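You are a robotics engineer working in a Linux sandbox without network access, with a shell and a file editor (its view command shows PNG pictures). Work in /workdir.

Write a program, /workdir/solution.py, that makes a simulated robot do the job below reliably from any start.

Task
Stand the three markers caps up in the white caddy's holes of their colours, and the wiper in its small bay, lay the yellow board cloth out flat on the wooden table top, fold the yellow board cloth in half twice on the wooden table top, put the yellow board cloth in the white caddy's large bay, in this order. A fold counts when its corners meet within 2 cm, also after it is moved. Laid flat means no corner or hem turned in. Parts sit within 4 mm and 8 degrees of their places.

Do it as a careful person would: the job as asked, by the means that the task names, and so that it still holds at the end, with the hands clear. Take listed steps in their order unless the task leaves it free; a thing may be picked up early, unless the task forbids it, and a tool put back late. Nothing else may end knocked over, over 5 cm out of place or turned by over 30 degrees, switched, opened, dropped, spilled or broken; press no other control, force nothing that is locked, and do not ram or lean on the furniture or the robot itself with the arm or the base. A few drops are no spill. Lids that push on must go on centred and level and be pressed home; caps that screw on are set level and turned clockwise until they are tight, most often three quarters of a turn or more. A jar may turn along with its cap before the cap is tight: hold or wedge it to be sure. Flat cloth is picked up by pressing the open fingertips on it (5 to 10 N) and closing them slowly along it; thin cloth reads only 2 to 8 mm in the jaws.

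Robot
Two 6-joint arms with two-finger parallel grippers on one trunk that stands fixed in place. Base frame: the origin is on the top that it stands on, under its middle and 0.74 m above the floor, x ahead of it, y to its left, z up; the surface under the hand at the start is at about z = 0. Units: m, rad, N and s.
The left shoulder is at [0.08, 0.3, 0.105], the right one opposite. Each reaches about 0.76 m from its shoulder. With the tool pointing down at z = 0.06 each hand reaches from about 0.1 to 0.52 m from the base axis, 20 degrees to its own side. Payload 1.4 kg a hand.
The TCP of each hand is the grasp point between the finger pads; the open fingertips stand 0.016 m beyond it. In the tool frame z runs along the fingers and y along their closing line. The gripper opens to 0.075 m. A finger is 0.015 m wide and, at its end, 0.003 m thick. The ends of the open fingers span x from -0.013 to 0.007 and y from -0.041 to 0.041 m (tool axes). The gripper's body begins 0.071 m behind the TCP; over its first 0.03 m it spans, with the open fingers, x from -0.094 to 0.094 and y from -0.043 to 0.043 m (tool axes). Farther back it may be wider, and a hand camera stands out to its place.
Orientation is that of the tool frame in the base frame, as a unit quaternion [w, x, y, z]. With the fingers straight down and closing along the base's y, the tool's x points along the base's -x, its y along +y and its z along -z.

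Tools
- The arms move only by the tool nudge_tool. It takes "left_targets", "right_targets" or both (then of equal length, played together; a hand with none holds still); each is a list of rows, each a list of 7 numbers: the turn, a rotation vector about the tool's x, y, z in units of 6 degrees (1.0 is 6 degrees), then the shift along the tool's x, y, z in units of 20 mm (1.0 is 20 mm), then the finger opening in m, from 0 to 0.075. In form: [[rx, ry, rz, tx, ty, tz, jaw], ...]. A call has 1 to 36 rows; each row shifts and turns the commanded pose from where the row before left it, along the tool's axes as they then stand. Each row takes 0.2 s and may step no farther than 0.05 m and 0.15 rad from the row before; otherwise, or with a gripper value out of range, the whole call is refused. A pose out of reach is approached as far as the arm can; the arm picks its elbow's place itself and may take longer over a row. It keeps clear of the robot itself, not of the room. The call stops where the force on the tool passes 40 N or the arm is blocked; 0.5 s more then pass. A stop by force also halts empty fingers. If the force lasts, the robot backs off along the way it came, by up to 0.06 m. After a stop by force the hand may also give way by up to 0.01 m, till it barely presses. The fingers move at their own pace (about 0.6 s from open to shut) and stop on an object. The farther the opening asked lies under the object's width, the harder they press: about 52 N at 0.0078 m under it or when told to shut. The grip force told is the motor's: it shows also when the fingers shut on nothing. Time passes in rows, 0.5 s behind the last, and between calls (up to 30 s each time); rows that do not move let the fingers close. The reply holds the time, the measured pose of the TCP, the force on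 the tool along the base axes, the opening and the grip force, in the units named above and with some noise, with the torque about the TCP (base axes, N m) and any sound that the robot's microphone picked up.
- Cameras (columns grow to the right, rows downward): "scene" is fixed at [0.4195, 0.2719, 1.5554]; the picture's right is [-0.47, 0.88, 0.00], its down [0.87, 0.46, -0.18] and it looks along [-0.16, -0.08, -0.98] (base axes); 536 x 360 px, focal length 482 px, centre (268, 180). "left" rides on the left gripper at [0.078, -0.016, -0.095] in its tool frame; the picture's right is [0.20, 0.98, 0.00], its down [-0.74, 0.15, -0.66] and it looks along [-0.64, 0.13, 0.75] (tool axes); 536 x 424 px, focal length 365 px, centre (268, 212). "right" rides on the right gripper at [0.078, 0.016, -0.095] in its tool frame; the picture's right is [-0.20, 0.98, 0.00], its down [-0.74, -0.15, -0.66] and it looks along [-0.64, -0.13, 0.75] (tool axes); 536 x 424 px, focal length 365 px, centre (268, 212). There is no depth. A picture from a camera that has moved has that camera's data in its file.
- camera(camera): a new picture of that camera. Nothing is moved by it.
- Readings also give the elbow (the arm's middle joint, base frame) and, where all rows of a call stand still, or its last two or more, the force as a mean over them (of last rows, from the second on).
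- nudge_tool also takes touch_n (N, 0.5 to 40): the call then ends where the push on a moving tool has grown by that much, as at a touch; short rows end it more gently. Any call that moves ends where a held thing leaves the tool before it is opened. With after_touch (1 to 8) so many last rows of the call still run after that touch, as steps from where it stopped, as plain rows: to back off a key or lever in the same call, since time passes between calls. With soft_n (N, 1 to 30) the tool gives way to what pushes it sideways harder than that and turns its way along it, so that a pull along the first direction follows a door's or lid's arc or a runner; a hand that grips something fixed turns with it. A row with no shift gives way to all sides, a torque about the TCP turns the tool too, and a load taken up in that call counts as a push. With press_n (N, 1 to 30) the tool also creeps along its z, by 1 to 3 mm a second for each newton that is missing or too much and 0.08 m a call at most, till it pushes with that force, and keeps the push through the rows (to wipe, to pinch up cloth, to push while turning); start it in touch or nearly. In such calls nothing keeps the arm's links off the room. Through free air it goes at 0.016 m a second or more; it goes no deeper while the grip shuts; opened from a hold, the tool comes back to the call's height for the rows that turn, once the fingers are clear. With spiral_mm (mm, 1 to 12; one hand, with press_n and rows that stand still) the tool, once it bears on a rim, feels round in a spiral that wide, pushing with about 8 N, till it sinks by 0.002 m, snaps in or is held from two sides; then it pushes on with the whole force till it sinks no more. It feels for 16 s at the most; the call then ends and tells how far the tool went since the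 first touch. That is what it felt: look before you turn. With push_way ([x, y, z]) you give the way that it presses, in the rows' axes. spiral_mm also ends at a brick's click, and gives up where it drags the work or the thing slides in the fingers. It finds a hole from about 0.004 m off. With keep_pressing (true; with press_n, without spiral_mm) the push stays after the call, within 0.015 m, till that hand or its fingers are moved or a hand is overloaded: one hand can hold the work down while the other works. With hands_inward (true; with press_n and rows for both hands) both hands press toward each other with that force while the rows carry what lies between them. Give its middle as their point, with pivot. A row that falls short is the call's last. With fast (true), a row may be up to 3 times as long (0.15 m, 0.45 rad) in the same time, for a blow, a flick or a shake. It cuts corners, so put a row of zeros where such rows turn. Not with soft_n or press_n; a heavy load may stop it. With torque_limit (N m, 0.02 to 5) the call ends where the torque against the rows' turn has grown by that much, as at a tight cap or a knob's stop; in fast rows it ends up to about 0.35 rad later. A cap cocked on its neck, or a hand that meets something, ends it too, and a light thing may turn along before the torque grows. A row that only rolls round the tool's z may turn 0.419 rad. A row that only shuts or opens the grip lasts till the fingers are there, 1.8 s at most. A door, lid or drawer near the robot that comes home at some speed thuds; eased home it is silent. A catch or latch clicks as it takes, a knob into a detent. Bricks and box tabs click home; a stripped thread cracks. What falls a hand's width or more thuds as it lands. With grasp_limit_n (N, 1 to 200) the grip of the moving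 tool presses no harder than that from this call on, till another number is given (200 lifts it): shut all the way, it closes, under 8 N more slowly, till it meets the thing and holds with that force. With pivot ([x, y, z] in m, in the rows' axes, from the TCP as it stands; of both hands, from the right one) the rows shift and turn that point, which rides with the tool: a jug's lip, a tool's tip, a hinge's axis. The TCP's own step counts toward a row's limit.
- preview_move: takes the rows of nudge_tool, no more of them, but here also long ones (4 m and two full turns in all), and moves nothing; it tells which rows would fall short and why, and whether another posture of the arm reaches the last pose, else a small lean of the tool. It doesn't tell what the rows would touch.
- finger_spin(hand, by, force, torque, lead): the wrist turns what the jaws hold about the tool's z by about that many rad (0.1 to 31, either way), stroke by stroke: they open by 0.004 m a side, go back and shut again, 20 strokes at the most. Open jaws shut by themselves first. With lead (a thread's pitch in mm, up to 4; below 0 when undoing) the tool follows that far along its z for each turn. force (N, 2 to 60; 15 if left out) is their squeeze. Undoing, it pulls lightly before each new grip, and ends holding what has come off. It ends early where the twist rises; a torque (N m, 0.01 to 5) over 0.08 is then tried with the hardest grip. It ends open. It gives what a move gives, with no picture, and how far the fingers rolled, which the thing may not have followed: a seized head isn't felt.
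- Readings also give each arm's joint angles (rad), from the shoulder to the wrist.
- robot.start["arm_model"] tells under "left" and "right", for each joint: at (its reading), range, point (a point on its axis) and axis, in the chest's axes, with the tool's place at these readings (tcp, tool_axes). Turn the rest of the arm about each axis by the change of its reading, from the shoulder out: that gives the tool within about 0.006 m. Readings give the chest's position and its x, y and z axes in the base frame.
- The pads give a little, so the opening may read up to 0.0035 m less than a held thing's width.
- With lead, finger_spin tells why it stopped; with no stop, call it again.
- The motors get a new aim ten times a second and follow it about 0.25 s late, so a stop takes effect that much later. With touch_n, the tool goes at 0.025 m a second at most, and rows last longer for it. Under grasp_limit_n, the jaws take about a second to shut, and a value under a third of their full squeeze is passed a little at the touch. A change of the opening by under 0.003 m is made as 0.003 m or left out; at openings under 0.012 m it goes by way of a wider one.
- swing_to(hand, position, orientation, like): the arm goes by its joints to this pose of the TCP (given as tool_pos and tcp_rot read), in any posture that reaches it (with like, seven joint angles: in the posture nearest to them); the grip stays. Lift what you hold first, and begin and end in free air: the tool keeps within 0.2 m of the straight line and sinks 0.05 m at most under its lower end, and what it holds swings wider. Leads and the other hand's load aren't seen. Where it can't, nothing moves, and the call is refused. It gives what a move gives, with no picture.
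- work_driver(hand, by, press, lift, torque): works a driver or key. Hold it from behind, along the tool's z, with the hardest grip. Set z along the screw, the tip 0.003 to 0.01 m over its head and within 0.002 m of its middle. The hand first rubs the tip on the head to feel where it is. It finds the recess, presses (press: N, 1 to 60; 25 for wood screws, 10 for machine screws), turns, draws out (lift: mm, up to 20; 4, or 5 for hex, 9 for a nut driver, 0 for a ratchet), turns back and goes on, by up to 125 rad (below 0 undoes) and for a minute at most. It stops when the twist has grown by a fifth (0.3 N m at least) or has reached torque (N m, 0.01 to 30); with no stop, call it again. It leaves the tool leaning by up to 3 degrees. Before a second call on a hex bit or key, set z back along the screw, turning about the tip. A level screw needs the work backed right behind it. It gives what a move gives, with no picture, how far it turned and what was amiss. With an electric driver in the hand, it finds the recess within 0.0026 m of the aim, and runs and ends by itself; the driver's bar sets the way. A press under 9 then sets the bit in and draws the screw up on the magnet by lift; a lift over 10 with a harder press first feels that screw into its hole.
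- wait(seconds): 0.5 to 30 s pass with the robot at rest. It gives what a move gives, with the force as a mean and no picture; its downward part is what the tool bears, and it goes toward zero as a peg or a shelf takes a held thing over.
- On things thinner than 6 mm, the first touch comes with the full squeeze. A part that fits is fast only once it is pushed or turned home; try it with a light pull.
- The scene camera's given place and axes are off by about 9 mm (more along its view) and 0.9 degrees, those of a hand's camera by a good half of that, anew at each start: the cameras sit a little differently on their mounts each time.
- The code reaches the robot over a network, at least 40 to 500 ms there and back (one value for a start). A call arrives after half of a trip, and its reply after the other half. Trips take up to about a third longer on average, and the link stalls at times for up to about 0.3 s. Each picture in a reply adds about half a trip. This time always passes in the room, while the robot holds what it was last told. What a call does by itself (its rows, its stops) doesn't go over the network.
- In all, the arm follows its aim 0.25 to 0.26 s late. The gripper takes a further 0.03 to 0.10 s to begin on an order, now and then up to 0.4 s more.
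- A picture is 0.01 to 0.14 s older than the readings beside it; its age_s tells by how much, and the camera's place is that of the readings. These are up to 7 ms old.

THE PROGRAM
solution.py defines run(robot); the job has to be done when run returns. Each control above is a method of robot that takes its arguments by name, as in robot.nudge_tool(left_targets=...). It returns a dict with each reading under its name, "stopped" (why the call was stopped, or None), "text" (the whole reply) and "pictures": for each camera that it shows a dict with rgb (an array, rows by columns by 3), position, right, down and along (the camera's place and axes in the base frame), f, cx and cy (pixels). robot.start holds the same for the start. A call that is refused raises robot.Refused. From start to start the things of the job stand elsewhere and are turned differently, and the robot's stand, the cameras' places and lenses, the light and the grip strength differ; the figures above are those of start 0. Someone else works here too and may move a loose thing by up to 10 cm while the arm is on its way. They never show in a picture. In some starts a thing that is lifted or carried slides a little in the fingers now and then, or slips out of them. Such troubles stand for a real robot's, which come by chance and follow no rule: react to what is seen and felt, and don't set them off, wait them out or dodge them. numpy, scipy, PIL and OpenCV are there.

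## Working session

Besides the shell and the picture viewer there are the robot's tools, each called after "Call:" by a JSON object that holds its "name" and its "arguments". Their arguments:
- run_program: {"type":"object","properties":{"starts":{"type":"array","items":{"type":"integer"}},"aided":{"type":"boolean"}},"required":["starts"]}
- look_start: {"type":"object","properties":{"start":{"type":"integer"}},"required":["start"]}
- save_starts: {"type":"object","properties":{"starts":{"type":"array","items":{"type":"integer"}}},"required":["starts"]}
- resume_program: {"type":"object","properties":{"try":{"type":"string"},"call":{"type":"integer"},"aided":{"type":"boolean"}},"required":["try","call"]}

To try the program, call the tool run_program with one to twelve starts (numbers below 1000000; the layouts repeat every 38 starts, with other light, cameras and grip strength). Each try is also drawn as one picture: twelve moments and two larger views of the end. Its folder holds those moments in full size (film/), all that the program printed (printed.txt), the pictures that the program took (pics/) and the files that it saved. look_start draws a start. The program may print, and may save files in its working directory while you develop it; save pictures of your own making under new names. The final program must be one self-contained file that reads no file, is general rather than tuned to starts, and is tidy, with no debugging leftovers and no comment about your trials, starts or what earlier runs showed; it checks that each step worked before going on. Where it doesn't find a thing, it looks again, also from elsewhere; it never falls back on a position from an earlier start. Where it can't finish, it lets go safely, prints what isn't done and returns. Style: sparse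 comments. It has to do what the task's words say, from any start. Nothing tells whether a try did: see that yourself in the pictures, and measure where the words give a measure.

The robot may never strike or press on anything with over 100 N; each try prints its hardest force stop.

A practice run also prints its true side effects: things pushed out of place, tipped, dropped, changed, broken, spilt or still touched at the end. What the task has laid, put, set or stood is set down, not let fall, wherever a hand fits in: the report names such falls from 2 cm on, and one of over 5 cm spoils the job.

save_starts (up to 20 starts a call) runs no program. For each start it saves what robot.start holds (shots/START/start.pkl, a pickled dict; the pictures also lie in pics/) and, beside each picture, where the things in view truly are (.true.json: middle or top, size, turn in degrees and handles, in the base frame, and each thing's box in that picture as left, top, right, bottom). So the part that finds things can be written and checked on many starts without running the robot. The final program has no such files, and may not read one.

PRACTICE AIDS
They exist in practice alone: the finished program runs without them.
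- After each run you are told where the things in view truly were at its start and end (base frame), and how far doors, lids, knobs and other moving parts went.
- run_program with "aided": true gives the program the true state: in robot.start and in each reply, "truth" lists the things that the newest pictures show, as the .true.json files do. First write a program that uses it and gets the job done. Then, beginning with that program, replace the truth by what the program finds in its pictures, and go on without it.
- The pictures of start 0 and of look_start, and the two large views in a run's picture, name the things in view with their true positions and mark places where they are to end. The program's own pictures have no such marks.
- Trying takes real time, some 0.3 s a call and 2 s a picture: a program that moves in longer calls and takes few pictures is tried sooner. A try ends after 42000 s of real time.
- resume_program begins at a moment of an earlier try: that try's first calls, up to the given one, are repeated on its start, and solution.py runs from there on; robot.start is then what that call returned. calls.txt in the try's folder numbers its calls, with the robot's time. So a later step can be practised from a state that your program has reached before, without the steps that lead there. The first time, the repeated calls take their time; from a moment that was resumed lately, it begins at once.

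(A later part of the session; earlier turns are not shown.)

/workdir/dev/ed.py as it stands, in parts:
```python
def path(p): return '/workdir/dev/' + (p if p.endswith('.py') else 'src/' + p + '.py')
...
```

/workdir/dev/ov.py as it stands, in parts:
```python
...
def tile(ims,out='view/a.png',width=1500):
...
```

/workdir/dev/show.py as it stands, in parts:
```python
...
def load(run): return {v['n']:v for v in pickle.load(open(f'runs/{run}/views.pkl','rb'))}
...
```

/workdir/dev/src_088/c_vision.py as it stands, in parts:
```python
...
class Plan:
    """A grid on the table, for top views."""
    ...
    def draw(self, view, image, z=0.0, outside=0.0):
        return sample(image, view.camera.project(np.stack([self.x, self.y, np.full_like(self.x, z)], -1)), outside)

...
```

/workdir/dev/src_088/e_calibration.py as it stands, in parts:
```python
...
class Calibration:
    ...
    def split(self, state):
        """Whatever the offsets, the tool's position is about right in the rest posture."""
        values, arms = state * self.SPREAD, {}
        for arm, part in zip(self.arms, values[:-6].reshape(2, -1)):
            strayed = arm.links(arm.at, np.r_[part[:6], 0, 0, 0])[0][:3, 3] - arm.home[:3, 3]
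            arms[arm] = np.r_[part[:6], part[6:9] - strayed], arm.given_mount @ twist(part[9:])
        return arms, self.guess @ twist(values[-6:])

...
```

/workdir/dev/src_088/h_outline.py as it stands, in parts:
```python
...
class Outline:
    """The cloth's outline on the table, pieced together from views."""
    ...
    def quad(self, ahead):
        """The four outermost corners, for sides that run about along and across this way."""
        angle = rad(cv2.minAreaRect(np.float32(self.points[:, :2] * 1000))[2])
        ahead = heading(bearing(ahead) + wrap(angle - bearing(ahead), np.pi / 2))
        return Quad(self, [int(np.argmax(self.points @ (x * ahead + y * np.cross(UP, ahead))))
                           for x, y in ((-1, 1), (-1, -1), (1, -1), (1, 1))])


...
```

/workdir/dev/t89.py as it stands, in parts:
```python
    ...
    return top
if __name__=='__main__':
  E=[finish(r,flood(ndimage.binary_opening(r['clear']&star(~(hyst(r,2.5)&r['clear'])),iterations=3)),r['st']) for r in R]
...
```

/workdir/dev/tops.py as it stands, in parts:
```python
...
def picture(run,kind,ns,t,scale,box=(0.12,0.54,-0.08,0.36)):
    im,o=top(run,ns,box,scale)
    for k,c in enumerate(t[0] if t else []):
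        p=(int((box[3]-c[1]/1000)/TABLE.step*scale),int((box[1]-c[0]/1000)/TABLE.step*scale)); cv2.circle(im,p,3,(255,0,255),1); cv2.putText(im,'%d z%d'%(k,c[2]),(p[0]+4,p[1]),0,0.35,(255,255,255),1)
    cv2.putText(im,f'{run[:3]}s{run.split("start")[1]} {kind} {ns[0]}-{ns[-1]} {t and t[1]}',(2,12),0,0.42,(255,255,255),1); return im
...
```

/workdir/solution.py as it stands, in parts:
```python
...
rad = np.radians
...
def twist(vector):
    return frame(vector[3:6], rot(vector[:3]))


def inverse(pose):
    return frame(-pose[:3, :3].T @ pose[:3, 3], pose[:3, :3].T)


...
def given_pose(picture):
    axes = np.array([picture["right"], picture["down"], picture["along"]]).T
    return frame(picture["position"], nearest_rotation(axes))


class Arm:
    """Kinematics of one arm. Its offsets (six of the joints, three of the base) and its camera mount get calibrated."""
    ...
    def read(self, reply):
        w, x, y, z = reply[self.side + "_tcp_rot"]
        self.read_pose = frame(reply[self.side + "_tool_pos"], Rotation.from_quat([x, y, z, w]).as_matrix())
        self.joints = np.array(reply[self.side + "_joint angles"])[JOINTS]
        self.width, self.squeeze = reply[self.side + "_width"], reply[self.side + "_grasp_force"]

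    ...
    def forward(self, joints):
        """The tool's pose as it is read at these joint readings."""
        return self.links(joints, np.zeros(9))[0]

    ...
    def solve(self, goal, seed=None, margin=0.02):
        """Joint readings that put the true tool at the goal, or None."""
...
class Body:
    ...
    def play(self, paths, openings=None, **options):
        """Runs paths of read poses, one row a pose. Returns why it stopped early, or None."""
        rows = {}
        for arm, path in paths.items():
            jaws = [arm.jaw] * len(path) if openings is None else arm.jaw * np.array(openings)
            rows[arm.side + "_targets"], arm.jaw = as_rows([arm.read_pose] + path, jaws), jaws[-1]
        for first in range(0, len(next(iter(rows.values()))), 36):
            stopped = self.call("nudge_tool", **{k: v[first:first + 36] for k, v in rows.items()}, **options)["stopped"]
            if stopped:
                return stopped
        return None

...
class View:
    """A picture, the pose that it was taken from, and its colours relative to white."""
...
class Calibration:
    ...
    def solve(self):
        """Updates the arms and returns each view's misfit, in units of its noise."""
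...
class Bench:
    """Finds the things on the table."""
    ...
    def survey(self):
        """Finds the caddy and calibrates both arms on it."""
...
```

```bash
cd /workdir && cat > dev/rp.py <<'EOF'
# replay helpers for clean runs (only pics/ + calls.txt)
import sys,pickle,glob,json,os,re; sys.path.insert(0,'/workdir/dev'); import numpy as np, cv2
import importlib.util
def module(path):
    spec=importlib.util.spec_from_file_location('sol',path); M=importlib.util.module_from_spec(spec); spec.loader.exec_module(M); return M
def pics(run):
    fs=sorted((f for f in glob.glob(f'/workdir/runs/{run}/pics/*.json') if not os.path.basename(f).startswith('000_')),key=lambda f:int(os.path.basename(f).split('_')[0]))
    calls=[(int(l.split()[0]),float(l.split()[1])) for l in open(f'/workdir/runs/{run}/calls.txt') if 'camera' in l]
    assert len(calls)==len(fs),(len(calls),len(fs))
    return [dict(json.load(open(f)),file=f[:-5]+'.png',side=f[:-5].split('_')[-1],call=c,t=t) for f,(c,t) in zip(fs,calls)]
def rgb(p): return dict(p,rgb=cv2.imread(p['file'])[...,::-1].copy())
EOF
python3 - <<'EOF'
import sys; sys.path.insert(0,'/workdir/dev'); from rp import *
P=pics('088_start149')
for i,p in enumerate(P[70:260],70): print(i,p['call'],int(p['t']),p['side'][0],(np.array(p['position'])*1000).astype(int),np.round(p['along'],2))
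EOF
```

```text
70 209 306 l [389  97 146] [ 0.24  0.6  -0.76]
71 221 329 l [254 332 218] [ 0.02 -0.65 -0.76]
72 222 330 r [ 137 -100  224] [ 0.39  0.53 -0.75]
73 224 333 l [318 244 224] [ 0.63  0.01 -0.78]
74 225 333 r [300 -87 209] [ 0.68  0.35 -0.65]
75 227 335 r [247 -77 216] [ 0.54  0.38 -0.76]
76 229 338 l [241 383 218] [ 0.21 -0.62 -0.76]
77 231 340 l [244 238 216] [-0.31 -0.58 -0.75]
78 234 346 l [479 328 117] [-0.06 -0.85 -0.53]
79 235 346 r [398 -98 120] [ 0.25  0.78 -0.57]
80 241 353 r [403 -96 121] [ 0.26  0.79 -0.55]
81 253 372 l [253 332 218] [ 0.02 -0.66 -0.75]
82 254 372 r [ 136 -101  223] [ 0.39  0.53 -0.75]
83 256 376 l [319 243 225] [ 0.63  0.02 -0.78]
84 257 376 r [299 -86 209] [ 0.68  0.35 -0.65]
85 259 378 l [348 180 209] [ 0.72 -0.14 -0.68]
86 261 380 r [226 -83 219] [ 0.52  0.39 -0.76]
87 271 397 l [254 332 219] [ 0.01 -0.65 -0.76]
88 272 397 r [ 137 -100  223] [ 0.4   0.52 -0.75]
89 274 400 l [319 243 225] [ 0.63  0.02 -0.78]
90 275 400 r [300 -87 209] [ 0.67  0.35 -0.65]
91 277 402 l [346 179 209] [ 0.72 -0.14 -0.68]
92 280 408 l [254 260 216] [-0.23 -0.62 -0.75]
93 282 412 l [172 334 111] [ 0.14 -0.83 -0.54]
94 283 412 r [ 182 -103  116] [ 0.16  0.83 -0.53]
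95 289 420 l [372 327 161] [ 0.12 -0.84 -0.53]
96 290 420 r [381 -84 166] [ 0.11  0.83 -0.55]
97 292 422 l [440 331  94] [ 0.11 -0.84 -0.53]
98 293 422 r [448 -80  99] [ 0.1   0.83 -0.55]
99 307 444 l [290  67 209] [ 0.61 -0.41 -0.68]
100 309 446 l [300 258 221] [ 0.62  0.06 -0.78]
101 311 447 l [333 191 216] [ 0.69 -0.12 -0.71]
102 313 449 l [285 143 217] [ 0.61 -0.26 -0.75]
103 315 451 l [245 225 225] [ 0.62 -0.08 -0.78]
104 317 455 l [503 375 159] [-0.17 -0.57 -0.8 ]
105 319 460 r [534 -59 176] [-0.34  0.31 -0.89]
106 324 473 l [289 267 149] [ 0.61  0.14 -0.78]
107 336 496 l [342  76 158] [ 0.6   0.16 -0.78]
108 338 498 l [340   0 126] [ 0.6   0.17 -0.78]
109 344 505 l [302  96 216] [ 0.62 -0.34 -0.71]
110 346 507 l [287 149 223] [ 0.58 -0.23 -0.78]
111 349 515 r [538 -77 168] [-0.4   0.38 -0.84]
112 356 530 l [300  93 216] [ 0.61 -0.35 -0.71]
113 358 532 l [245  77 220] [ 0.51 -0.42 -0.75]
114 360 533 l [261 164 224] [ 0.59 -0.22 -0.78]
115 363 542 r [541 -78 171] [-0.4   0.38 -0.83]
116 372 567 r [155   9 217] [0.85 0.3  0.43]
117 374 569 r [232 -56 232] [0.53 0.73 0.42]
118 376 571 r [387 -82 238] [0.   0.92 0.4 ]
119 385 591 l [303 189 221] [ 0.65 -0.14 -0.75]
120 387 593 l [315 218 218] [ 0.66 -0.05 -0.75]
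121 389 595 l [347 133 146] [ 0.4   0.49 -0.77]
122 401 620 l [252 332 218] [ 0.02 -0.65 -0.76]
123 402 620 r [138 -99 224] [ 0.39  0.53 -0.75]
124 404 623 l [319 244 226] [ 0.63  0.01 -0.78]
125 405 623 r [299 -86 208] [ 0.67  0.35 -0.65]
126 407 625 l [344 194 214] [ 0.69 -0.1  -0.72]
127 409 628 l [241 380 214] [ 0.21 -0.62 -0.75]
128 411 631 l [497 325 114] [-0.14 -0.84 -0.52]
129 412 631 r [386 -92 113] [ 0.32  0.76 -0.57]
130 418 639 l [502 322 119] [-0.14 -0.84 -0.52]
131 419 639 r [381 -90 121] [ 0.32  0.77 -0.55]
132 432 667 l [254 332 219] [ 0.02 -0.66 -0.75]
133 433 667 r [ 137 -100  223] [ 0.39  0.52 -0.76]
134 435 671 l [317 244 222] [ 0.62  0.01 -0.78]
135 436 671 r [301 -89 209] [ 0.68  0.35 -0.65]
136 438 675 l [243 230 218] [-0.33 -0.57 -0.76]
137 440 679 l [240 204 222] [ 0.6  -0.16 -0.78]
138 443 685 l [356  37 149] [ 0.5   0.4  -0.77]
139 450 698 r [149  13 223] [0.84 0.33 0.42]
140 452 699 r [237 -69 204] [0.52 0.75 0.42]
141 454 702 r [400 -88 205] [-0.01  0.91  0.41]
142 463 723 l [302 187 221] [ 0.65 -0.14 -0.75]
143 465 726 l [362 115 147] [ 0.32  0.56 -0.77]
144 477 750 l [254 333 218] [ 0.02 -0.66 -0.75]
145 478 751 r [135 -99 223] [ 0.4   0.53 -0.75]
146 480 754 l [319 243 225] [ 0.63  0.01 -0.78]
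147 481 754 r [301 -86 209] [ 0.67  0.36 -0.65]
148 484 758 l [301 136 214] [ 0.65 -0.27 -0.72]
149 486 762 l [257 275 217] [-0.18 -0.63 -0.76]
150 488 764 l [243 374 217] [ 0.17 -0.63 -0.75]
151 490 768 l [192 356 109] [ 0.06 -0.85 -0.52]
152 491 768 r [163 -44 116] [ 0.24  0.82 -0.53]
153 503 788 l [253 331 219] [ 0.02 -0.66 -0.75]
154 504 788 r [ 135 -100  223] [ 0.39  0.53 -0.75]
155 506 791 l [319 244 225] [ 0.63  0.01 -0.78]
156 507 792 r [301 -89 209] [ 0.68  0.35 -0.65]
157 509 793 l [357 179 214] [ 0.69 -0.12 -0.72]
158 511 798 l [513 254 112] [-0.21 -0.82 -0.53]
159 512 798 r [ 372 -156  118] [ 0.38  0.74 -0.55]
160 524 818 l [253 331 219] [ 0.02 -0.66 -0.75]
161 525 818 r [137 -99 223] [ 0.39  0.53 -0.75]
162 527 822 l [319 245 224] [ 0.62  0.01 -0.78]
163 528 822 r [301 -88 209] [ 0.68  0.35 -0.65]
164 530 824 l [347 181 210] [ 0.72 -0.14 -0.68]
165 532 825 r [226 -81 220] [ 0.51  0.4  -0.76]
166 542 843 l [254 332 219] [ 0.01 -0.65 -0.76]
167 543 843 r [ 138 -101  222] [ 0.4   0.52 -0.75]
168 545 846 l [318 245 224] [ 0.63  0.02 -0.78]
169 546 846 r [300 -85 209] [ 0.67  0.36 -0.64]
170 548 848 l [353 181 215] [ 0.69 -0.12 -0.71]
171 550 850 r [224 -95 219] [ 0.53  0.38 -0.76]
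172 553 856 l [249 249 215] [-0.26 -0.6  -0.76]
173 555 860 l [173 338 112] [ 0.12 -0.84 -0.53]
174 556 860 r [172 -99 114] [ 0.17  0.83 -0.54]
175 562 868 l [374 328 162] [ 0.11 -0.84 -0.54]
176 563 868 r [378 -86 167] [ 0.12  0.83 -0.55]
177 565 870 l [440 328  92] [ 0.1  -0.85 -0.52]
178 566 870 r [443 -84  98] [ 0.12  0.82 -0.55]
179 580 892 l [292  65 210] [ 0.61 -0.42 -0.67]
180 582 894 l [298 256 223] [ 0.62  0.06 -0.79]
181 584 896 l [334 186 217] [ 0.69 -0.12 -0.71]
182 586 897 l [285 139 216] [ 0.61 -0.27 -0.75]
183 588 899 l [252 190 223] [ 0.59 -0.17 -0.79]
184 590 903 l [504 372 159] [-0.18 -0.57 -0.8 ]
185 599 921 r [149   8 214] [0.85 0.32 0.42]
186 601 923 r [230 -52 248] [0.52 0.75 0.42]
187 603 925 r [377 -81 257] [0.   0.91 0.41]
188 612 944 l [303 189 223] [ 0.65 -0.15 -0.74]
189 614 947 l [363 116 144] [ 0.36  0.53 -0.77]
190 626 970 l [252 332 218] [ 0.02 -0.65 -0.76]
191 627 970 r [ 137 -100  222] [ 0.39  0.53 -0.75]
192 629 974 l [320 244 225] [ 0.63  0.01 -0.78]
193 630 974 r [300 -87 209] [ 0.67  0.35 -0.65]
194 632 977 l [239 383 217] [ 0.22 -0.62 -0.76]
195 634 980 l [340 196 215] [ 0.69 -0.11 -0.72]
196 636 984 l [490 323 115] [-0.13 -0.84 -0.52]
197 637 984 r [379 -95 113] [ 0.32  0.76 -0.56]
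198 649 1004 l [252 331 218] [ 0.02 -0.66 -0.75]
199 650 1004 r [ 136 -101  223] [ 0.39  0.53 -0.75]
200 652 1007 l [319 245 224] [ 0.63  0.01 -0.78]
201 653 1007 r [302 -87 209] [ 0.68  0.35 -0.65]
202 655 1009 l [355 170 211] [ 0.72 -0.15 -0.68]
203 657 1013 l [209 333 108] [ 0.07 -0.85 -0.53]
204 658 1013 r [181 -88 117] [ 0.23  0.81 -0.53]
205 670 1033 l [253 331 218] [ 0.02 -0.66 -0.75]
206 671 1033 r [136 -99 224] [ 0.39  0.53 -0.75]
207 673 1036 l [318 245 225] [ 0.62  0.01 -0.78]
208 674 1036 r [301 -87 208] [ 0.68  0.35 -0.65]
209 676 1038 l [355 172 209] [ 0.72 -0.15 -0.68]
210 686 1055 l [254 332 218] [ 0.01 -0.65 -0.76]
211 687 1055 r [ 137 -100  222] [ 0.4   0.53 -0.75]
212 689 1058 l [320 244 226] [ 0.63  0.02 -0.78]
213 690 1058 r [300 -86 210] [ 0.67  0.35 -0.65]
214 692 1060 l [352 181 214] [ 0.69 -0.12 -0.71]
215 695 1066 l [251 251 216] [-0.26 -0.6  -0.75]
216 697 1070 l [179 343 111] [ 0.11 -0.84 -0.53]
217 698 1070 r [169 -89 117] [ 0.19  0.83 -0.53]
218 704 1078 l [383 321 161] [ 0.07 -0.84 -0.53]
219 705 1079 r [367 -91 166] [ 0.15  0.82 -0.54]
220 707 1081 l [447 319  94] [ 0.07 -0.85 -0.52]
221 708 1081 r [436 -92  98] [ 0.14  0.82 -0.55]
222 722 1102 l [285  59 211] [ 0.59 -0.44 -0.68]
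223 724 1104 l [307 248 223] [ 0.63  0.04 -0.78]
224 726 1106 l [263 179 223] [ 0.59 -0.18 -0.78]
225 728 1110 l [504 339 160] [-0.19 -0.57 -0.8 ]
226 730 1115 r [ 531 -106  168] [-0.36  0.41 -0.84]
227 736 1130 l [285 245 151] [ 0.62  0.11 -0.78]
228 748 1154 l [339  54 159] [ 0.6   0.13 -0.79]
229 750 1156 l [330 -18 125] [ 0.63  0.12 -0.76]
230 756 1163 l [292  82 211] [ 0.62 -0.4  -0.67]
231 758 1164 l [242  67 218] [ 0.51 -0.43 -0.75]
232 760 1166 l [244 146 223] [ 0.55 -0.28 -0.78]
233 763 1174 r [536 -96 168] [-0.38  0.4  -0.83]
234 766 1182 l [244 491 224] [ 0.31  0.54 -0.78]
235 768 1186 l [284  89 150] [ 0.61  0.12 -0.78]
236 781 1213 l [287 539 209] [ 0.36  0.64 -0.68]
237 783 1215 l [328 516 202] [ 0.49  0.63 -0.6 ]
238 785 1217 l [251 509 221] [ 0.3   0.6  -0.74]
239 787 1220 l [480 515 168] [-0.32  0.45 -0.83]
240 796 1238 r [153  13 211] [0.85 0.32 0.43]
241 798 1240 r [246 -78 280] [0.53 0.74 0.42]
242 800 1242 r [430 -91 299] [-0.02  0.89  0.45]
243 802 1244 r [260 -89 288] [0.51 0.75 0.41]
244 804 1246 r [161  16 289] [0.85 0.31 0.43]
245 813 1265 l [302 188 220] [ 0.65 -0.14 -0.74]
246 815 1267 l [348 192 215] [ 0.69 -0.1  -0.72]
247 817 1269 l [385 112 147] [ 0.48  0.42 -0.77]
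248 823 1276 l [383 112 153] [ 0.49  0.43 -0.76]
249 835 1304 l [252 333 219] [ 0.02 -0.66 -0.76]
250 836 1305 r [ 137 -100  223] [ 0.39  0.53 -0.75]
251 838 1308 l [319 243 225] [ 0.62  0.01 -0.78]
252 839 1308 r [300 -87 210] [ 0.68  0.35 -0.65]
253 841 1310 r [243 -74 219] [ 0.53  0.38 -0.76]
254 844 1316 l [248 244 216] [-0.28 -0.59 -0.76]
255 846 1319 l [241 378 217] [ 0.18 -0.63 -0.76]
256 848 1323 l [459 339 117] [ 0.02 -0.85 -0.53]
257 849 1323 r [429 -93 119] [ 0.17  0.81 -0.55]
258 861 1341 l [253 331 219] [ 0.02 -0.66 -0.75]
259 862 1341 r [136 -99 223] [ 0.39  0.53 -0.75]
```

```bash
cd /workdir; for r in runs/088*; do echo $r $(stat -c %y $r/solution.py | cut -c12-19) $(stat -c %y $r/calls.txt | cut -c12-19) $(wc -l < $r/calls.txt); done
cat > dev/rp2.py <<'EOF'
# rp2.py run: replays the survey's calibration and the cloth loop's decisions from a clean run's pictures -> runs/<run>/passes.pkl
import sys; sys.path.insert(0,'/workdir/dev'); from rp import *
from scipy.spatial.transform import Rotation
class Replay:
    class Refused(Exception): pass
    def __init__(s,M,run):
        s.M=M; s.start=pickle.load(open(f"/workdir/shots/{run.split('start')[1]}/start.pkl",'rb')); s.P=pics(run); s.i=0
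        s.arms={n:M.Arm(n,s.start) for n in ('left','right')}
    def reply(s):
        r=dict(clock=1,stopped=None,text='')
        for n,a in s.arms.items():
            q=Rotation.from_matrix(a.read_pose[:3,:3]).as_quat(); r.update({n+'_tool_pos':a.read_pose[:3,3].tolist(),n+'_tcp_rot':[q[3],*q[:3]],n+'_joint angles':np.insert(a.joints,2,0).tolist(),n+'_width':max(a.jaw,.003),n+'_grasp_force':30*(a.jaw==0)})
        return r
    def nudge_tool(s,**k):
        M=s.M
        for n,a in s.arms.items():
            P=a.read_pose
            for row in k.get(n+'_targets',[]):
                row=np.array(row); P=P@M.twist(np.r_[row[:3]*M.rad(6),row[3:6]*.02]); q=a.solve(P,a.joints,margin=-.05); a.jaw=row[6]
                if q is not None: a.joints=q
            a.read_pose=a.forward(a.joints)
        return s.reply()
    def snap(s,p,seed=None):
        if p['side']!='scene':
            a=s.arms[p['side']]; a.read_pose=s.M.given_pose(p)@s.M.inverse(a.given_mount)
            for seed in ([a.joints] if seed is None else [])+[None,a.joints,a.at]:
                q=a.solve(a.read_pose,seed,margin=-.05)
                if q is not None: a.joints=q; break
    def camera(s,camera):
        p=s.P[s.i]; s.i+=1; assert p['side']==camera,(s.i,p['side'],camera); s.snap(p)
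        return dict(s.reply(),pictures={camera:rgb(p)})
def setup(run,M=None):
    M=M or module(f'/workdir/runs/{run}/solution.py'); robot=Replay(M,run); bench=M.Bench(robot); f=f'/workdir/runs/{run}/cal.pkl'
    if not os.path.exists(f):
        bench.survey(); pickle.dump((bench.casts,bench.caddy,[(a.offsets,a.mount) for a in (bench.left,bench.right)]),open(f,'wb'))
    bench.casts,bench.caddy,arms=pickle.load(open(f,'rb'))
    for a,(o,m) in zip((bench.left,bench.right),arms): a.offsets,a.mount=o,m
    def view(i,width=.075):
        p=robot.P[i]
        if p['side']=='scene': return M.View(rgb(p),None,bench.casts['scene'])
        robot.snap(p,1); robot.arms[p['side']].jaw=width; a=getattr(bench,p['side']); a.read(robot.reply()); v=M.View(rgb(p),a,bench.casts[p['side']]); v.i=i; return v
    return M,robot.P,bench,view
def kind(p):
    x,y,z=p['position']; ax,ay,az=p['along']
    if p['side']=='scene': return 's'
    if az>0.1: return 'h'
    return 'm' if z>.19 else 'c'
def passes(run):
    M,P,bench,view=setup(run); K=[kind(p) for p in P]; n=len(P)
    pos=np.array([p['position'] for p in P]); first=max(i for i in range(n) if K[i]=='c' and pos[i,1]>.55 and i<K.index('h'))
    out=[]; i=first+1
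    while i<n:
        j=i
        while j<n and K[j] in 'ms' and not (j>i and P[j]['call']-P[j-1]['call']>5): j+=1
        k=j
        while k<n and K[k] not in 'ms' : k+=1
        out.append((list(range(i,j)),list(range(j,k)))); i=max(k,i+1)
    return out
if __name__=='__main__':
    for run in sys.argv[1:]:
        M,P,bench,view=setup(run); print(run,[np.degrees(a.offsets[:6]).round(1).tolist() for a in (bench.left,bench.right)],(bench.caddy[:3,3]*1000).round(1))
EOF
time python3 dev/rp2.py $(ls runs | grep 088)
```

```text
runs/088_start142 04:36:17 00:00:00 3384
runs/088_start143 04:36:02 00:00:00 978
runs/088_start144 04:36:16 00:00:00 6075
runs/088_start145 04:36:03 00:00:00 2571
runs/088_start146 04:36:15 00:00:00 1655
runs/088_start147 04:36:17 00:00:00 461
runs/088_start148 04:36:16 00:00:00 1267
runs/088_start149 04:36:03 00:00:00 6527
runs/088_start150 04:36:03 00:00:00 435
runs/088_start151 04:36:15 00:00:00 1926
runs/088_start152 04:36:02 00:00:00 6793
runs/088_start153 04:36:04 00:00:00 1298
088_start142 [[0.1, 0.1, 0.5, 2.7, 0.2, -0.9], [0.2, 1.3, 0.1, 0.2, -0.1, -5.2]] [296.1 672.4   1.5]
088_start143 [[0.0, 0.7, 0.1, 2.3, 0.3, 2.6], [-0.2, 0.3, 0.2, -1.5, -1.6, 1.0]] [299.8 665.6   2.7]
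088_start144 [[0.4, 0.3, -0.2, -2.0, 0.8, 3.2], [-0.0, 0.6, 0.6, 1.3, -0.9, 1.9]] [300.4 664.6   2.1]
088_start145 [[-0.2, 0.2, -0.1, 2.4, 0.2, -1.2], [-0.5, 0.4, 0.3, 1.0, -3.0, -3.1]] [300.6 664.3   2.4]
088_start146 [[-0.3, 0.1, 0.2, 2.4, -0.7, -3.6], [0.6, 0.5, -0.2, -3.2, 1.7, -0.2]] [298.9 672.3   4.5]
088_start147 [[-0.3, 0.2, -0.2, -1.9, -2.1, -3.4], [0.0, 0.0, -0.2, 0.9, -0.9, -0.3]] [305.5 666.6   1.2]
088_start148 [[-0.4, 0.3, -0.0, 0.5, -2.5, -1.1], [-0.1, 1.4, 0.5, -1.1, -0.7, -1.9]] [304.1 666.7   1.8]
088_start149 [[-0.1, 0.3, -0.2, -2.5, 1.1, 0.9], [-0.2, 0.2, 0.1, -0.9, -1.5, 0.5]] [301.3 664.6   2.4]
088_start150 [[-0.2, 0.4, 0.5, 1.1, -1.7, 1.1], [0.3, 0.6, 0.1, 1.1, 0.1, 3.2]] [297.3 668.3   3.1]
088_start151 [[-0.2, 0.4, 0.1, 2.1, 0.4, -2.2], [-0.1, 0.7, 0.2, 0.2, -1.6, 0.7]] [301.1 664.3   2.6]
088_start152 [[0.4, 0.8, 0.0, 3.0, 3.2, -1.2], [0.3, 0.0, 0.1, 5.2, -1.1, 3.0]] [2.969e+02 6.632e+02 3.000e-01]
088_start153 [[-0.3, 0.0, -0.1, 3.8, -0.3, 1.8], [0.3, 1.4, -0.1, -2.7, -2.1, 4.3]] [296.1 675.1   2.6]
real	1m7.393s
user	1m3.218s
sys	0m0.393s
```

```bash
cd /workdir && for r in runs/088*; do echo $r $(stat -c '%y|%z' $r $r/film.png $r/pics | cut -c12-19,48-56 | tr '\n' ' ') $(wc -l < $r/calls.txt); done
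cat > dev/rp3.py <<'EOF'
# rp3.py run: per pass quad + action + spreads -> runs/<run>/trace.pkl
import sys; sys.path.insert(0,'/workdir/dev'); from rp2 import *
def mm(x): return (np.array(x)*1000).round().astype(int).tolist()
def trace(run):
    M,P,bench,view=setup(run); out=[]
    for ms,cs in passes(run):
        hand=[i for i in ms if P[i]['side']!='scene']
        if not hand: continue
        both=len({P[i]['side'] for i in hand})>1
        vs=[view(i) for i in hand]; o=M.Outline(vs,.002)
        if not o.found: out.append(dict(ms=ms,cs=cs,quad=None)); continue
        z=.002 if o.share>.7 else .004 if o.share>.37 else .008
        if not both: o=M.Outline(vs,z)
        try: q=o.quad(M.AHEAD)
        except Exception: q=None
        out.append(dict(ms=ms,cs=cs,both=both,quad=q and vars(q),act=''.join(kind(P[i]).upper() if P[i]['side']=='left' else kind(P[i]) for i in cs),call=P[ms[0]]['call']))
    pickle.dump(out,open(f'/workdir/runs/{run}/trace.pkl','wb'))
for run in sys.argv[1:]: trace(run)
EOF
(python3 dev/rp3.py 088_start149 088_start142 088_start145 088_start146 088_start147 088_start148 & python3 dev/rp3.py 088_start152 088_start144 088_start143 088_start150 088_start151 088_start153; wait) 2>&1 | tail
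```

```text
runs/088_start142 11:32:0211:32:02. 00:00:0007:43:24. 07:41:5207:41:52. 3384
runs/088_start143 11:32:0811:32:08. 00:00:0005:31:44. 05:31:2005:31:20. 978
runs/088_start144 11:32:1411:32:14. 00:00:0009:15:15. 09:12:5109:12:51. 6075
runs/088_start145 11:32:1911:32:19. 00:00:0006:30:10. 06:29:0406:29:04. 2571
runs/088_start146 11:32:2511:32:25. 00:00:0006:02:08. 06:01:1506:01:15. 1655
runs/088_start147 11:32:2911:32:29. 00:00:0005:03:56. 05:03:3205:03:32. 461
runs/088_start148 11:32:3511:32:35. 00:00:0005:46:27. 05:45:4405:45:44. 1267
runs/088_start149 11:32:4011:32:40. 00:00:0009:50:12. 09:46:3409:46:34. 6527
runs/088_start150 11:32:4611:32:46. 00:00:0005:03:47. 05:03:2905:03:29. 435
runs/088_start151 11:32:5111:32:51. 00:00:0006:09:52. 06:09:0206:09:02. 1926
runs/088_start152 11:32:5811:32:58. 00:00:0010:48:29. 10:45:0510:45:05. 6793
runs/088_start153 11:33:0311:33:03. 00:00:0005:47:41. 05:47:0405:47:04. 1298
  File "/workdir/dev/rp3.py", line 18, in <module>
    for run in sys.argv[1:]: trace(run)
                             ~~~~~^^^^^
  File "/workdir/dev/rp3.py", line 6, in trace
    for ms,cs in passes(run):
                 ~~~~~~^^^^^
  File "/workdir/dev/rp2.py", line 50, in passes
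    pos=np.array([p['position'] for p in P]); first=max(i for i in range(n) if K[i]=='c' and pos[i,1]>.55 and i<K.index('h'))
                                                    ~~~^^^^^^^^^^^^^^^^^^^^^^^^^^^^^^^^^^^^^^^^^^^^^^^^^^^^^^^^^^^^^^^^^^^^^^
ValueError: max() iterable argument is empty
```

```bash
cd /workdir && sed -i "s/first=max(i for i in range(n) if K\[i\]=='c' and pos\[i,1\]>.55 and i<K.index('h'))/first=[i for i in range(30,n) if P[i]['side']=='right'][0]-2/" dev/rp2.py && (python3 dev/rp3.py 088_start149 088_start142 088_start145 088_start146 088_start147 088_start148 & python3 dev/rp3.py 088_start152 088_start144 088_start143 088_start150 088_start151 088_start153; wait) 2>&1 | tail
cat > dev/rp4.py <<'EOF'
import sys,pickle,numpy as np
def mm(x): return (np.array(x)*1000).round().astype(int).tolist()
for run in sys.argv[1:]:
    T=pickle.load(open(f'/workdir/runs/088_start{run}/trace.pkl','rb')); s=''
    for t in T:
        q=t['quad']
        if not q: s+='? '; continue
        a=t['act']; a='U' if 'h' in a else {'':'s','Cc':'L','CcCcCc':'F'}.get(a,a)
        s+='%d%s '%(round(q['share']*100),a)
    print(run,len(T),s); print()
EOF
python3 dev/rp4.py 149 152 144
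```

```text
149 266 30U 7C 89Ccc 98s 99F 49CcCCC 24c 25U 5C 85CcCc 27U 5C 67L 81L 97s 99F 48U 8C 81L 97L 98s 99F 50CcCCC 25c 2C 26U 14CC 93L 98s 98L 97s 100L 98s 99L 98s 100L 99s 99Ccccc 95U 6C 57U 6C 52U 2CC 21U 9C 63CcCC 64U 7CCC 30U 6s 30U 8C 80L 80U 5C 58L 55U 9C 78Ccc 76L 68U 8C 76L 73U 9C 88Ccc 90U 19C 68U 11C 86Ccc 93L 94s 96L 94s 95L 92s 96L 94s 96L 95s 95U 11s 38U 10C 65L 83L 94L 20U 7C 82L 95s 96L 95s 96L 95s 95L 96L 95L 96s 96U 5C 83L 93U 15C 80Ccc 94s 94L 95s 95L 95s 95L 95L 95L 90U 6C 86L 95L 91L 92L 85U 5C 87L 92CcC 82U 6s 29U 4C 59U 7C 71L 94L 92U 19U 7C 63CccC 85L 91L 93L 90U 21C 85CcC 92L 93Ccc 96s 96L 95L 96s 97L 95s 97U 6s 31U 5C 54U 21s 54L 55U 2C 45U 4C 79L 93s 96L 96s 97L 96s 97L 95s 97L 96s 97L 96s 95U 7C 61U 13C 83Ccc 96L 95L 95L 96L 95L 95U 9CCC 75CcCc 91L 79U 5C 78L 94s 96L 95s 96L 95s 97L 94L 93s 96L 95s 97L 95CCCC 94L 95s 96L 95s 95L 96s 95L 94L 93s 95L 95s 97U 10C 83CcCcCcc 93s 94L 94s 94L 95s 94L 96s 95L 96s 96L 96s 95U 9C 71Ccc 79L 94s 95L 93L 81U 15C 87L 94s 95L 92s 93Ccc 92L 93s 94L 93s 95Ccc 95s 95U 9C 84Ccc 86U 9C 78L 93L 94s 95Ccccc 95s 95L 95s 96L 95s 96L 94s 95U 18C 

152 269 30U 9C 31U 5C 97s 98L 80U 5C 79Cccc 96s 98CcCC 92L 95L 95U 8C 78Ccccc 97s 95Ccc 97s 97CcC 92s 95CcC 94L 95s 93L 95s 95CCCC 92CcCcCcCc 96s 93L 97s 93CcCcCcCc 95s 95CcCc 94s 96CcC 93s 95L 94s 94U 8CCC 87Cccc 93s 96F 48CcCCC 26c 25U 7C 85L 84U 6CC 35U 5C 83L 95s 96CcC 95s 93CcCcCcCc 95s 95L 95s 94L 96s 94L 95s 94U 5C 66L 67Ccc 68L 68U 8C 75L 78L 80U 12s 35U 2C 57U 22C 84Ccccc 86L 69Ccc 60U 16C 72L 72L 83CcC 92L 88U 9C 72L 23U 5C 49U 3C 51U 5C 58U 5C 52U 12C 80L 72U 3C 57U 5C 62U 10C 58L 76U 6C 67U 8C 77CcC 92s 91Ccc 87U 15C 83L 93s 94Ccc 94s 94L 95s 94L 94s 94L 96s 94CcCc 97s 96U 6C 88L 19U 5C 80L 94s 95Ccc 90L 91L 90U 11s 43U 12C 35U 14C 82L 95s 94Ccccc 95s 95L 96s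 94L 96s 95L 95s 93CcC 93s 91U 15C 80L 94s 94L 95s 95L 95s 94L 95s 94L 96s 94L 96s 94U 7C 74U 12C 44U 16C 50U 14C 56L 89L 92L 90L 88U 6C 78Cccc 95s 94L 94s 92CcCC 93L 94L 95s 93CcCC 90U 5C 49U 9C 73L 73L 78Ccc 93s 89Ccccc 84L 93s 91L 91Ccc 88U 6C 90Ccc 93s 93L 93s 93L 93s 92CcCcCcCc 92Cccc 92L 93s 95CcCCC 94s 95U 17C 84Ccccc 85L 73U 8C 84L 93s 94L 92L 94s 93L 94s 94L 95s 95L 94s 95U 27C 36U 10C 81Ccc 93s 93U 9C 76L 90L 88U 6C 45U 10C 94s 94L 94s 94CcCC 89U 8C 73Ccc 94s 95L 80Ccccc 92L 92Cccc 18U 10C 91Ccc 

144 254 30U 8C 24U 4C 26U 15C 96s 97L 96s 97Ccc 96s 98L 23U 5C 89L 97s 98L 97s 98L 95s 97L 21U 19C 64CcCcC 65U 8C 60U 9C 67U 4C 42U 15C 53U 6C 88L 85L 96s 97F 49U 9C 80L 95L 95L 94U 11C 93L 97s 97L 94s 96L 98s 99F 50U 14CC 86L 97s 98F 49U 5C 56U 7C 84L 94s 97L 96s 96L 93s 97Ccc 95s 97L 92s 97L 97U 12C 87L 25U 10C 94s 95L 23U 8C 82L 97s 97L 96s 96CcCC 95s 98L 97s 97L 95L 96L 97s 97L 96s 98F 49U 19U 7C 70Ccc 85L 84U 15C 85L 98s 98L 98L 96L 89U 9C 95s 95L 68U 6C 76U 5C 89L 97s 98CcC 97s 97L 96s 99F 49CcCCC 25c 25U 10C 67L 84Cccc 97s 99L 98s 98F 50U 10C 90L 97s 98Ccc 95s 95L 97s 98L 98s 99L 95L 98s 97U 12C 86L 98s 98L 97s 96L 98s 97L 95s 95L 30U 11CC 81L 72U 8C 85L 97s 97F 48U 7C 87L 97s 97L 34U 6C 65U 10C 62L 83L 97s 98F 49U 6C 73L 95s 98Ccc 97s 98CcC 96s 97L 96s 98L 97s 97Ccccc 96s 97U 18C 45U 15C 90Ccc 97s 98L 93s 95L 94s 97L 95s 98L 98s 97L 98s 98U 16C 83L 97s 96L 94s 98F 50CcCCC 25c 26U 8C 51U 6C 85L 96s 98F 50U 7C 87L 98s 99L 97s 98L 96CcCC 29U 9C 94s 98F 51CcCCC 25c 3C 27U 10CC 88Cccc 95s 97F 49U 15C 81L 78L 97s 99F 50CcCCC 25c 3C 27CC 
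```

```bash
cd /workdir && cat > dev/rp5.py <<'EOF'
# rp5.py scale run:k,k,.. : top views of passes
import sys; sys.path.insert(0,'/workdir/dev'); from rp2 import *; from ov import tile
def mm(x): return (np.array(x)*1000).round().astype(int).tolist()
def top(M,vs,box,step,z=.002):
    pl=M.Plan(box[:2],box[2:],step); tot=0; W=1e-9
    for v in vs:
        e=v.camera.position; w=(pl.draw(v,v.clear,z)>0.99)/((pl.x-e[0])**2+(pl.y-e[1])**2+e[2]**2)**6
        tot=tot+w[...,None]*pl.draw(v,np.float32(v.picture['rgb']),z); W=W+w
    im=tot/W[...,None]; im=np.clip(im*215/np.percentile(im,98),0,255).astype(np.uint8)
    return np.ascontiguousarray(im.transpose(1,0,2)[::-1,::-1])
if __name__=='__main__':
    ims=[]
    for a in sys.argv[2:]:
        r,ks=a.split(':'); run='088_start'+r; M,P,bench,view=setup(run); T=pickle.load(open(f'/workdir/runs/{run}/trace.pkl','rb'))
        for k in map(int,ks.split(',')):
            t=T[k]; im=top(M,[view(i) for i in t['ms'] if P[i]['side']!='scene'],(.15,.52,-.06,.32),.001/float(sys.argv[1])); q=t['quad']
            cv2.putText(im,f"{r}:{k} {q['share']:.2f} {t['act'] or 's'}",(2,12),0,.42,(255,255,255),1); ims.append(im)
    tile(ims,width=1920)
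EOF
python3 - <<'EOF'
import pickle,numpy as np
def mm(x): return (np.array(x)*1000).round().astype(int).tolist()
for run,step in (('149',2),('152',3),('144',3)):
    T=pickle.load(open(f'/workdir/runs/088_start{run}/trace.pkl','rb')); n=0
    for k,t in enumerate(T[1:],1):
        q=t['quad']
        if q and T[k-1].get('act')=='' and q['share']>.9:
            n+=1
            if n%step==0 or t['act']=='CcCcCc': print(run,k,'%.3f'%q['share'],'len',mm(q['lengths']),'dent',mm(q['dents']),'blunt',mm(q['blunts']),'skew',np.degrees(q['skews']).max().round(1),'x',mm(q['corners'][:,0]),t['act'])
EOF
```

```text
149 4 0.989 len [295, 291, 290, 293] dent [6, 3, 9, 4] blunt [3, 3, 1, 2] skew 1.9 x [185, 192, 483, 478] CcCcCc
149 15 0.993 len [293, 296, 289, 292] dent [5, 2, 5, 4] blunt [6, 3, 5, 1] skew 1.1 x [185, 186, 482, 477] CcCcCc
149 21 0.992 len [291, 288, 290, 297] dent [2, 3, 5, 6] blunt [3, 2, 3, 5] skew 1.6 x [190, 184, 472, 487] CcCcCc
149 29 0.982 len [293, 287, 290, 271] dent [16, 3, 8, 7] blunt [6, 2, 1, 4] skew 6.5 x [192, 188, 474, 462] Cc
149 33 0.993 len [295, 289, 291, 282] dent [3, 4, 14, 6] blunt [3, 2, 6, 8] skew 1.4 x [196, 190, 479, 478] Cc
149 37 0.992 len [292, 291, 294, 280] dent [3, 2, 13, 4] blunt [3, 3, 8, 5] skew 1.5 x [177, 189, 480, 457] Ccccc
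149 76 0.951 len [276, 272, 268, 296] dent [5, 16, 8, 8] blunt [5, 15, 3, 4] skew 4.0 x [177, 200, 471, 472] Cc
149 80 0.964 len [280, 276, 269, 297] dent [3, 13, 13, 8] blunt [4, 16, 4, 1] skew 5.0 x [178, 195, 471, 474] Cc
149 93 0.958 len [285, 285, 272, 273] dent [4, 3, 17, 13] blunt [10, 2, 2, 17] skew 4.1 x [207, 177, 461, 478] Cc
149 97 0.953 len [281, 292, 266, 266] dent [3, 7, 19, 17] blunt [5, 3, 6, 10] skew 4.4 x [190, 189, 480, 457] Cc
149 108 0.944 len [287, 287, 261, 264] dent [10, 6, 15, 23] blunt [11, 5, 6, 6] skew 5.2 x [201, 188, 474, 465] Cc
149 112 0.951 len [289, 287, 264, 254] dent [21, 4, 14, 20] blunt [16, 5, 9, 6] skew 7.4 x [209, 186, 472, 463] Cc
149 149 0.965 len [292, 278, 272, 295] dent [3, 12, 12, 5] blunt [4, 7, 2, 3] skew 8.1 x [181, 194, 470, 476] Cc
149 164 0.962 len [295, 278, 280, 293] dent [3, 6, 8, 3] blunt [6, 2, 7, 6] skew 6.1 x [165, 196, 470, 457] Cc
149 168 0.970 len [294, 278, 275, 294] dent [3, 11, 9, 3] blunt [4, 5, 11, 5] skew 6.0 x [192, 191, 469, 486] Cc
149 172 0.971 len [296, 282, 276, 294] dent [2, 11, 9, 3] blunt [1, 4, 12, 3] skew 6.6 x [184, 188, 469, 478] Cc
149 192 0.962 len [294, 274, 268, 293] dent [3, 10, 13, 7] blunt [5, 4, 4, 5] skew 7.2 x [199, 194, 468, 492] Cc
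149 196 0.968 len [293, 274, 267, 294] dent [2, 10, 13, 8] blunt [4, 4, 5, 7] skew 7.2 x [192, 194, 468, 486] Cc
149 201 0.968 len [295, 272, 267, 292] dent [3, 11, 14, 8] blunt [4, 4, 4, 7] skew 7.0 x [195, 192, 464, 486] Cc
149 207 0.954 len [293, 275, 266, 289] dent [4, 10, 11, 10] blunt [4, 5, 4, 11] skew 6.3 x [171, 198, 470, 460] Cc
149 212 0.951 len [294, 277, 266, 288] dent [3, 11, 12, 9] blunt [5, 6, 2, 8] skew 6.7 x [177, 196, 470, 465] Cc
149 218 0.941 len [290, 288, 271, 259] dent [11, 16, 13, 13] blunt [13, 2, 2, 7] skew 5.7 x [199, 182, 470, 458] Cc
149 222 0.944 len [289, 287, 272, 258] dent [14, 12, 12, 14] blunt [14, 4, 4, 7] skew 6.5 x [196, 194, 479, 455] Cc
149 226 0.957 len [290, 283, 274, 260] dent [12, 5, 14, 13] blunt [12, 2, 2, 7] skew 5.6 x [201, 192, 475, 460] Cc
149 233 0.949 len [291, 273, 268, 293] dent [3, 10, 12, 6] blunt [3, 4, 2, 4] skew 7.5 x [185, 201, 473, 478] Cc
149 241 0.930 len [276, 290, 278, 267] dent [10, 5, 17, 12] blunt [17, 7, 6, 7] skew 3.3 x [190, 185, 475, 458] Ccc
149 246 0.952 len [292, 287, 271, 268] dent [5, 5, 16, 14] blunt [13, 5, 6, 9] skew 5.5 x [195, 192, 478, 463] Ccc
149 256 0.947 len [272, 272, 294, 263] dent [27, 10, 5, 4] blunt [11, 6, 3, 1] skew 4.1 x [204, 196, 468, 467] Ccccc
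149 260 0.956 len [292, 259, 251, 293] dent [14, 14, 14, 20] blunt [1, 12, 11, 13] skew 8.8 x [190, 204, 462, 481] Cc
149 264 0.953 len [293, 261, 254, 292] dent [11, 12, 15, 20] blunt [4, 13, 9, 14] skew 7.8 x [195, 197, 458, 485] CChhh
152 17 0.950 len [282, 270, 291, 292] dent [12, 12, 7, 2] blunt [1, 6, 2, 1] skew 3.4 x [172, 199, 468, 463] Ccc
152 24 0.925 len [267, 277, 274, 299] dent [16, 8, 12, 7] blunt [8, 5, 4, 3] skew 5.5 x [123, 208, 478, 412] Cc
152 31 0.934 len [290, 276, 279, 286] dent [8, 31, 12, 1] blunt [3, 13, 2, 3] skew 2.9 x [166, 201, 475, 451] CcCcCcCc
152 37 0.951 len [269, 283, 281, 284] dent [4, 15, 14, 4] blunt [4, 12, 4, 3] skew 3.5 x [175, 209, 491, 458] Cc
152 43 0.955 len [289, 281, 273, 278] dent [4, 3, 12, 13] blunt [6, 1, 3, 5] skew 2.8 x [199, 190, 471, 477] CcCcCc
152 55 0.955 len [272, 278, 289, 296] dent [10, 11, 6, 3] blunt [4, 5, 3, 2] skew 5.8 x [180, 198, 476, 476] CcC
152 61 0.942 len [290, 275, 277, 294] dent [3, 21, 15, 4] blunt [3, 11, 5, 2] skew 6.3 x [175, 201, 474, 467] Cc
152 116 0.913 len [278, 271, 285, 289] dent [12, 15, 9, 4] blunt [3, 3, 3, 0] skew 4.7 x [164, 202, 473, 452] Ccc
152 125 0.943 len [291, 278, 275, 293] dent [3, 24, 13, 8] blunt [2, 5, 10, 8] skew 4.0 x [171, 192, 469, 463] Cc
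152 131 0.961 len [290, 290, 267, 293] dent [5, 12, 11, 10] blunt [4, 3, 14, 8] skew 4.3 x [178, 194, 482, 471] Chhh
152 151 0.948 len [293, 284, 273, 294] dent [3, 22, 9, 2] blunt [0, 11, 6, 2] skew 4.5 x [176, 190, 473, 470] Cc
152 157 0.930 len [291, 274, 274, 294] dent [8, 30, 11, 4] blunt [2, 11, 4, 3] skew 5.9 x [160, 208, 477, 451] CcC
152 165 0.952 len [289, 281, 273, 296] dent [4, 14, 11, 6] blunt [3, 10, 6, 1] skew 5.7 x [181, 204, 483, 475] Cc
152 171 0.945 len [291, 276, 274, 295] dent [2, 17, 13, 6] blunt [2, 6, 6, 0] skew 7.3 x [174, 205, 478, 467] Cc
152 191 0.918 len [288, 246, 275, 292] dent [28, 17, 6, 2] blunt [3, 10, 8, 1] skew 7.6 x [174, 214, 460, 466] CcCC
152 213 0.934 len [288, 275, 275, 295] dent [5, 17, 11, 4] blunt [2, 9, 2, 5] skew 5.9 x [185, 195, 470, 480] Cc
152 221 0.951 len [271, 283, 283, 291] dent [4, 11, 8, 2] blunt [2, 3, 5, 2] skew 2.9 x [187, 192, 476, 478] CcCCC
152 234 0.931 len [282, 285, 272, 283] dent [3, 12, 8, 11] blunt [2, 5, 5, 5] skew 4.1 x [176, 198, 480, 457] Cc
152 240 0.946 len [284, 288, 271, 283] dent [3, 12, 10, 12] blunt [3, 4, 4, 5] skew 3.6 x [187, 195, 482, 470] Chhh
152 257 0.942 len [271, 281, 289, 282] dent [10, 20, 10, 10] blunt [6, 8, 6, 2] skew 4.4 x [193, 197, 478, 474] CcCC
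144 11 0.976 len [290, 294, 276, 297] dent [4, 11, 6, 3] blunt [3, 3, 18, 3] skew 4.5 x [184, 196, 489, 481] Cc
144 20 0.974 len [287, 296, 286, 296] dent [6, 4, 4, 6] blunt [8, 2, 7, 4] skew 0.6 x [148, 187, 480, 441] Cc
144 37 0.971 len [291, 291, 286, 292] dent [2, 3, 7, 3] blunt [6, 1, 1, 7] skew 1.0 x [190, 194, 486, 482] CcCcCc
144 49 0.965 len [290, 289, 286, 298] dent [2, 3, 6, 3] blunt [3, 3, 6, 4] skew 3.6 x [172, 178, 466, 470] Cc
144 51 0.990 len [290, 291, 290, 298] dent [2, 2, 6, 3] blunt [3, 2, 1, 3] skew 0.9 x [192, 192, 482, 490] CcCcCc
144 56 0.984 len [288, 291, 290, 294] dent [5, 2, 9, 3] blunt [1, 3, 5, 4] skew 1.1 x [187, 194, 485, 480] CcCcCc
144 63 0.971 len [286, 272, 289, 289] dent [18, 4, 8, 4] blunt [1, 4, 3, 10] skew 4.9 x [178, 207, 479, 467] Cc
144 69 0.966 len [285, 290, 286, 283] dent [12, 4, 6, 8] blunt [13, 3, 6, 4] skew 4.6 x [199, 186, 476, 482] Cc
144 83 0.965 len [272, 286, 285, 291] dent [2, 15, 9, 6] blunt [2, 13, 5, 9] skew 5.0 x [201, 189, 472, 491] Cc
144 89 0.969 len [272, 296, 288, 291] dent [3, 12, 6, 6] blunt [1, 10, 2, 8] skew 4.8 x [169, 180, 476, 460] Cc
144 95 0.978 len [291, 283, 282, 298] dent [8, 4, 5, 8] blunt [2, 11, 5, 5] skew 4.0 x [198, 187, 470, 494] CcCcCc
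144 105 0.978 len [291, 292, 270, 293] dent [5, 15, 9, 4] blunt [3, 3, 15, 2] skew 5.0 x [189, 196, 487, 482] Cc
144 120 0.972 len [290, 273, 288, 300] dent [9, 3, 5, 5] blunt [4, 9, 2, 6] skew 3.6 x [208, 191, 462, 505] Cc
144 122 0.990 len [289, 284, 287, 298] dent [7, 3, 5, 5] blunt [3, 10, 4, 8] skew 1.7 x [192, 195, 479, 491] CcCcCc
144 132 0.984 len [292, 291, 288, 298] dent [2, 3, 4, 2] blunt [4, 3, 4, 3] skew 3.2 x [180, 173, 465, 479] CcCcCc
144 141 0.977 len [292, 273, 291, 289] dent [12, 2, 9, 2] blunt [2, 11, 3, 10] skew 3.4 x [207, 194, 466, 495] Cc
144 150 0.980 len [291, 270, 289, 293] dent [11, 4, 8, 4] blunt [1, 5, 2, 9] skew 4.4 x [201, 193, 462, 493] Cc
144 156 0.954 len [285, 291, 281, 277] dent [17, 3, 3, 9] blunt [16, 4, 4, 2] skew 7.2 x [191, 193, 482, 465] Cc
144 164 0.972 len [287, 295, 287, 292] dent [3, 4, 6, 3] blunt [6, 6, 14, 4] skew 1.2 x [181, 180, 475, 473] CcCcCc
144 177 0.980 len [291, 297, 282, 296] dent [5, 3, 4, 5] blunt [8, 3, 5, 9] skew 2.1 x [184, 190, 487, 481] CcCcCc
144 186 0.974 len [286, 285, 287, 291] dent [3, 4, 8, 8] blunt [13, 4, 12, 3] skew 3.7 x [190, 192, 476, 480] Cc
144 192 0.968 len [279, 275, 285, 289] dent [6, 4, 14, 14] blunt [13, 5, 9, 1] skew 7.4 x [199, 188, 463, 488] Chhh
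144 202 0.974 len [288, 267, 284, 300] dent [20, 5, 4, 6] blunt [3, 18, 1, 5] skew 7.2 x [191, 202, 468, 489] Cc
144 208 0.979 len [288, 281, 286, 297] dent [4, 5, 14, 4] blunt [4, 3, 19, 7] skew 5.1 x [178, 195, 474, 473] Chhhhhhh
144 214 0.975 len [290, 281, 291, 293] dent [4, 5, 7, 3] blunt [3, 7, 0, 10] skew 2.3 x [207, 180, 458, 498] CcCcCc
144 223 0.980 len [290, 293, 282, 295] dent [5, 6, 5, 6] blunt [6, 3, 9, 5] skew 2.7 x [180, 187, 480, 475] CcCcCc
144 235 0.982 len [292, 292, 287, 294] dent [3, 4, 6, 5] blunt [3, 5, 2, 1] skew 1.2 x [178, 174, 466, 472] CcCcCc
144 243 0.974 len [290, 288, 286, 295] dent [2, 4, 8, 2] blunt [2, 3, 2, 1] skew 3.3 x [188, 184, 471, 483] CcCcCc
144 249 0.994 len [290, 291, 289, 293] dent [4, 2, 8, 4] blunt [1, 3, 8, 6] skew 0.9 x [180, 195, 485, 473] CcCcCc
```

```bash
cd /workdir && python3 dev/rp5.py 1.25 149:29,33,37,76,80,97,168,201,226,264 152:4,5,11,17,37,55,131,171,221,240
```

```text
(no output)
```

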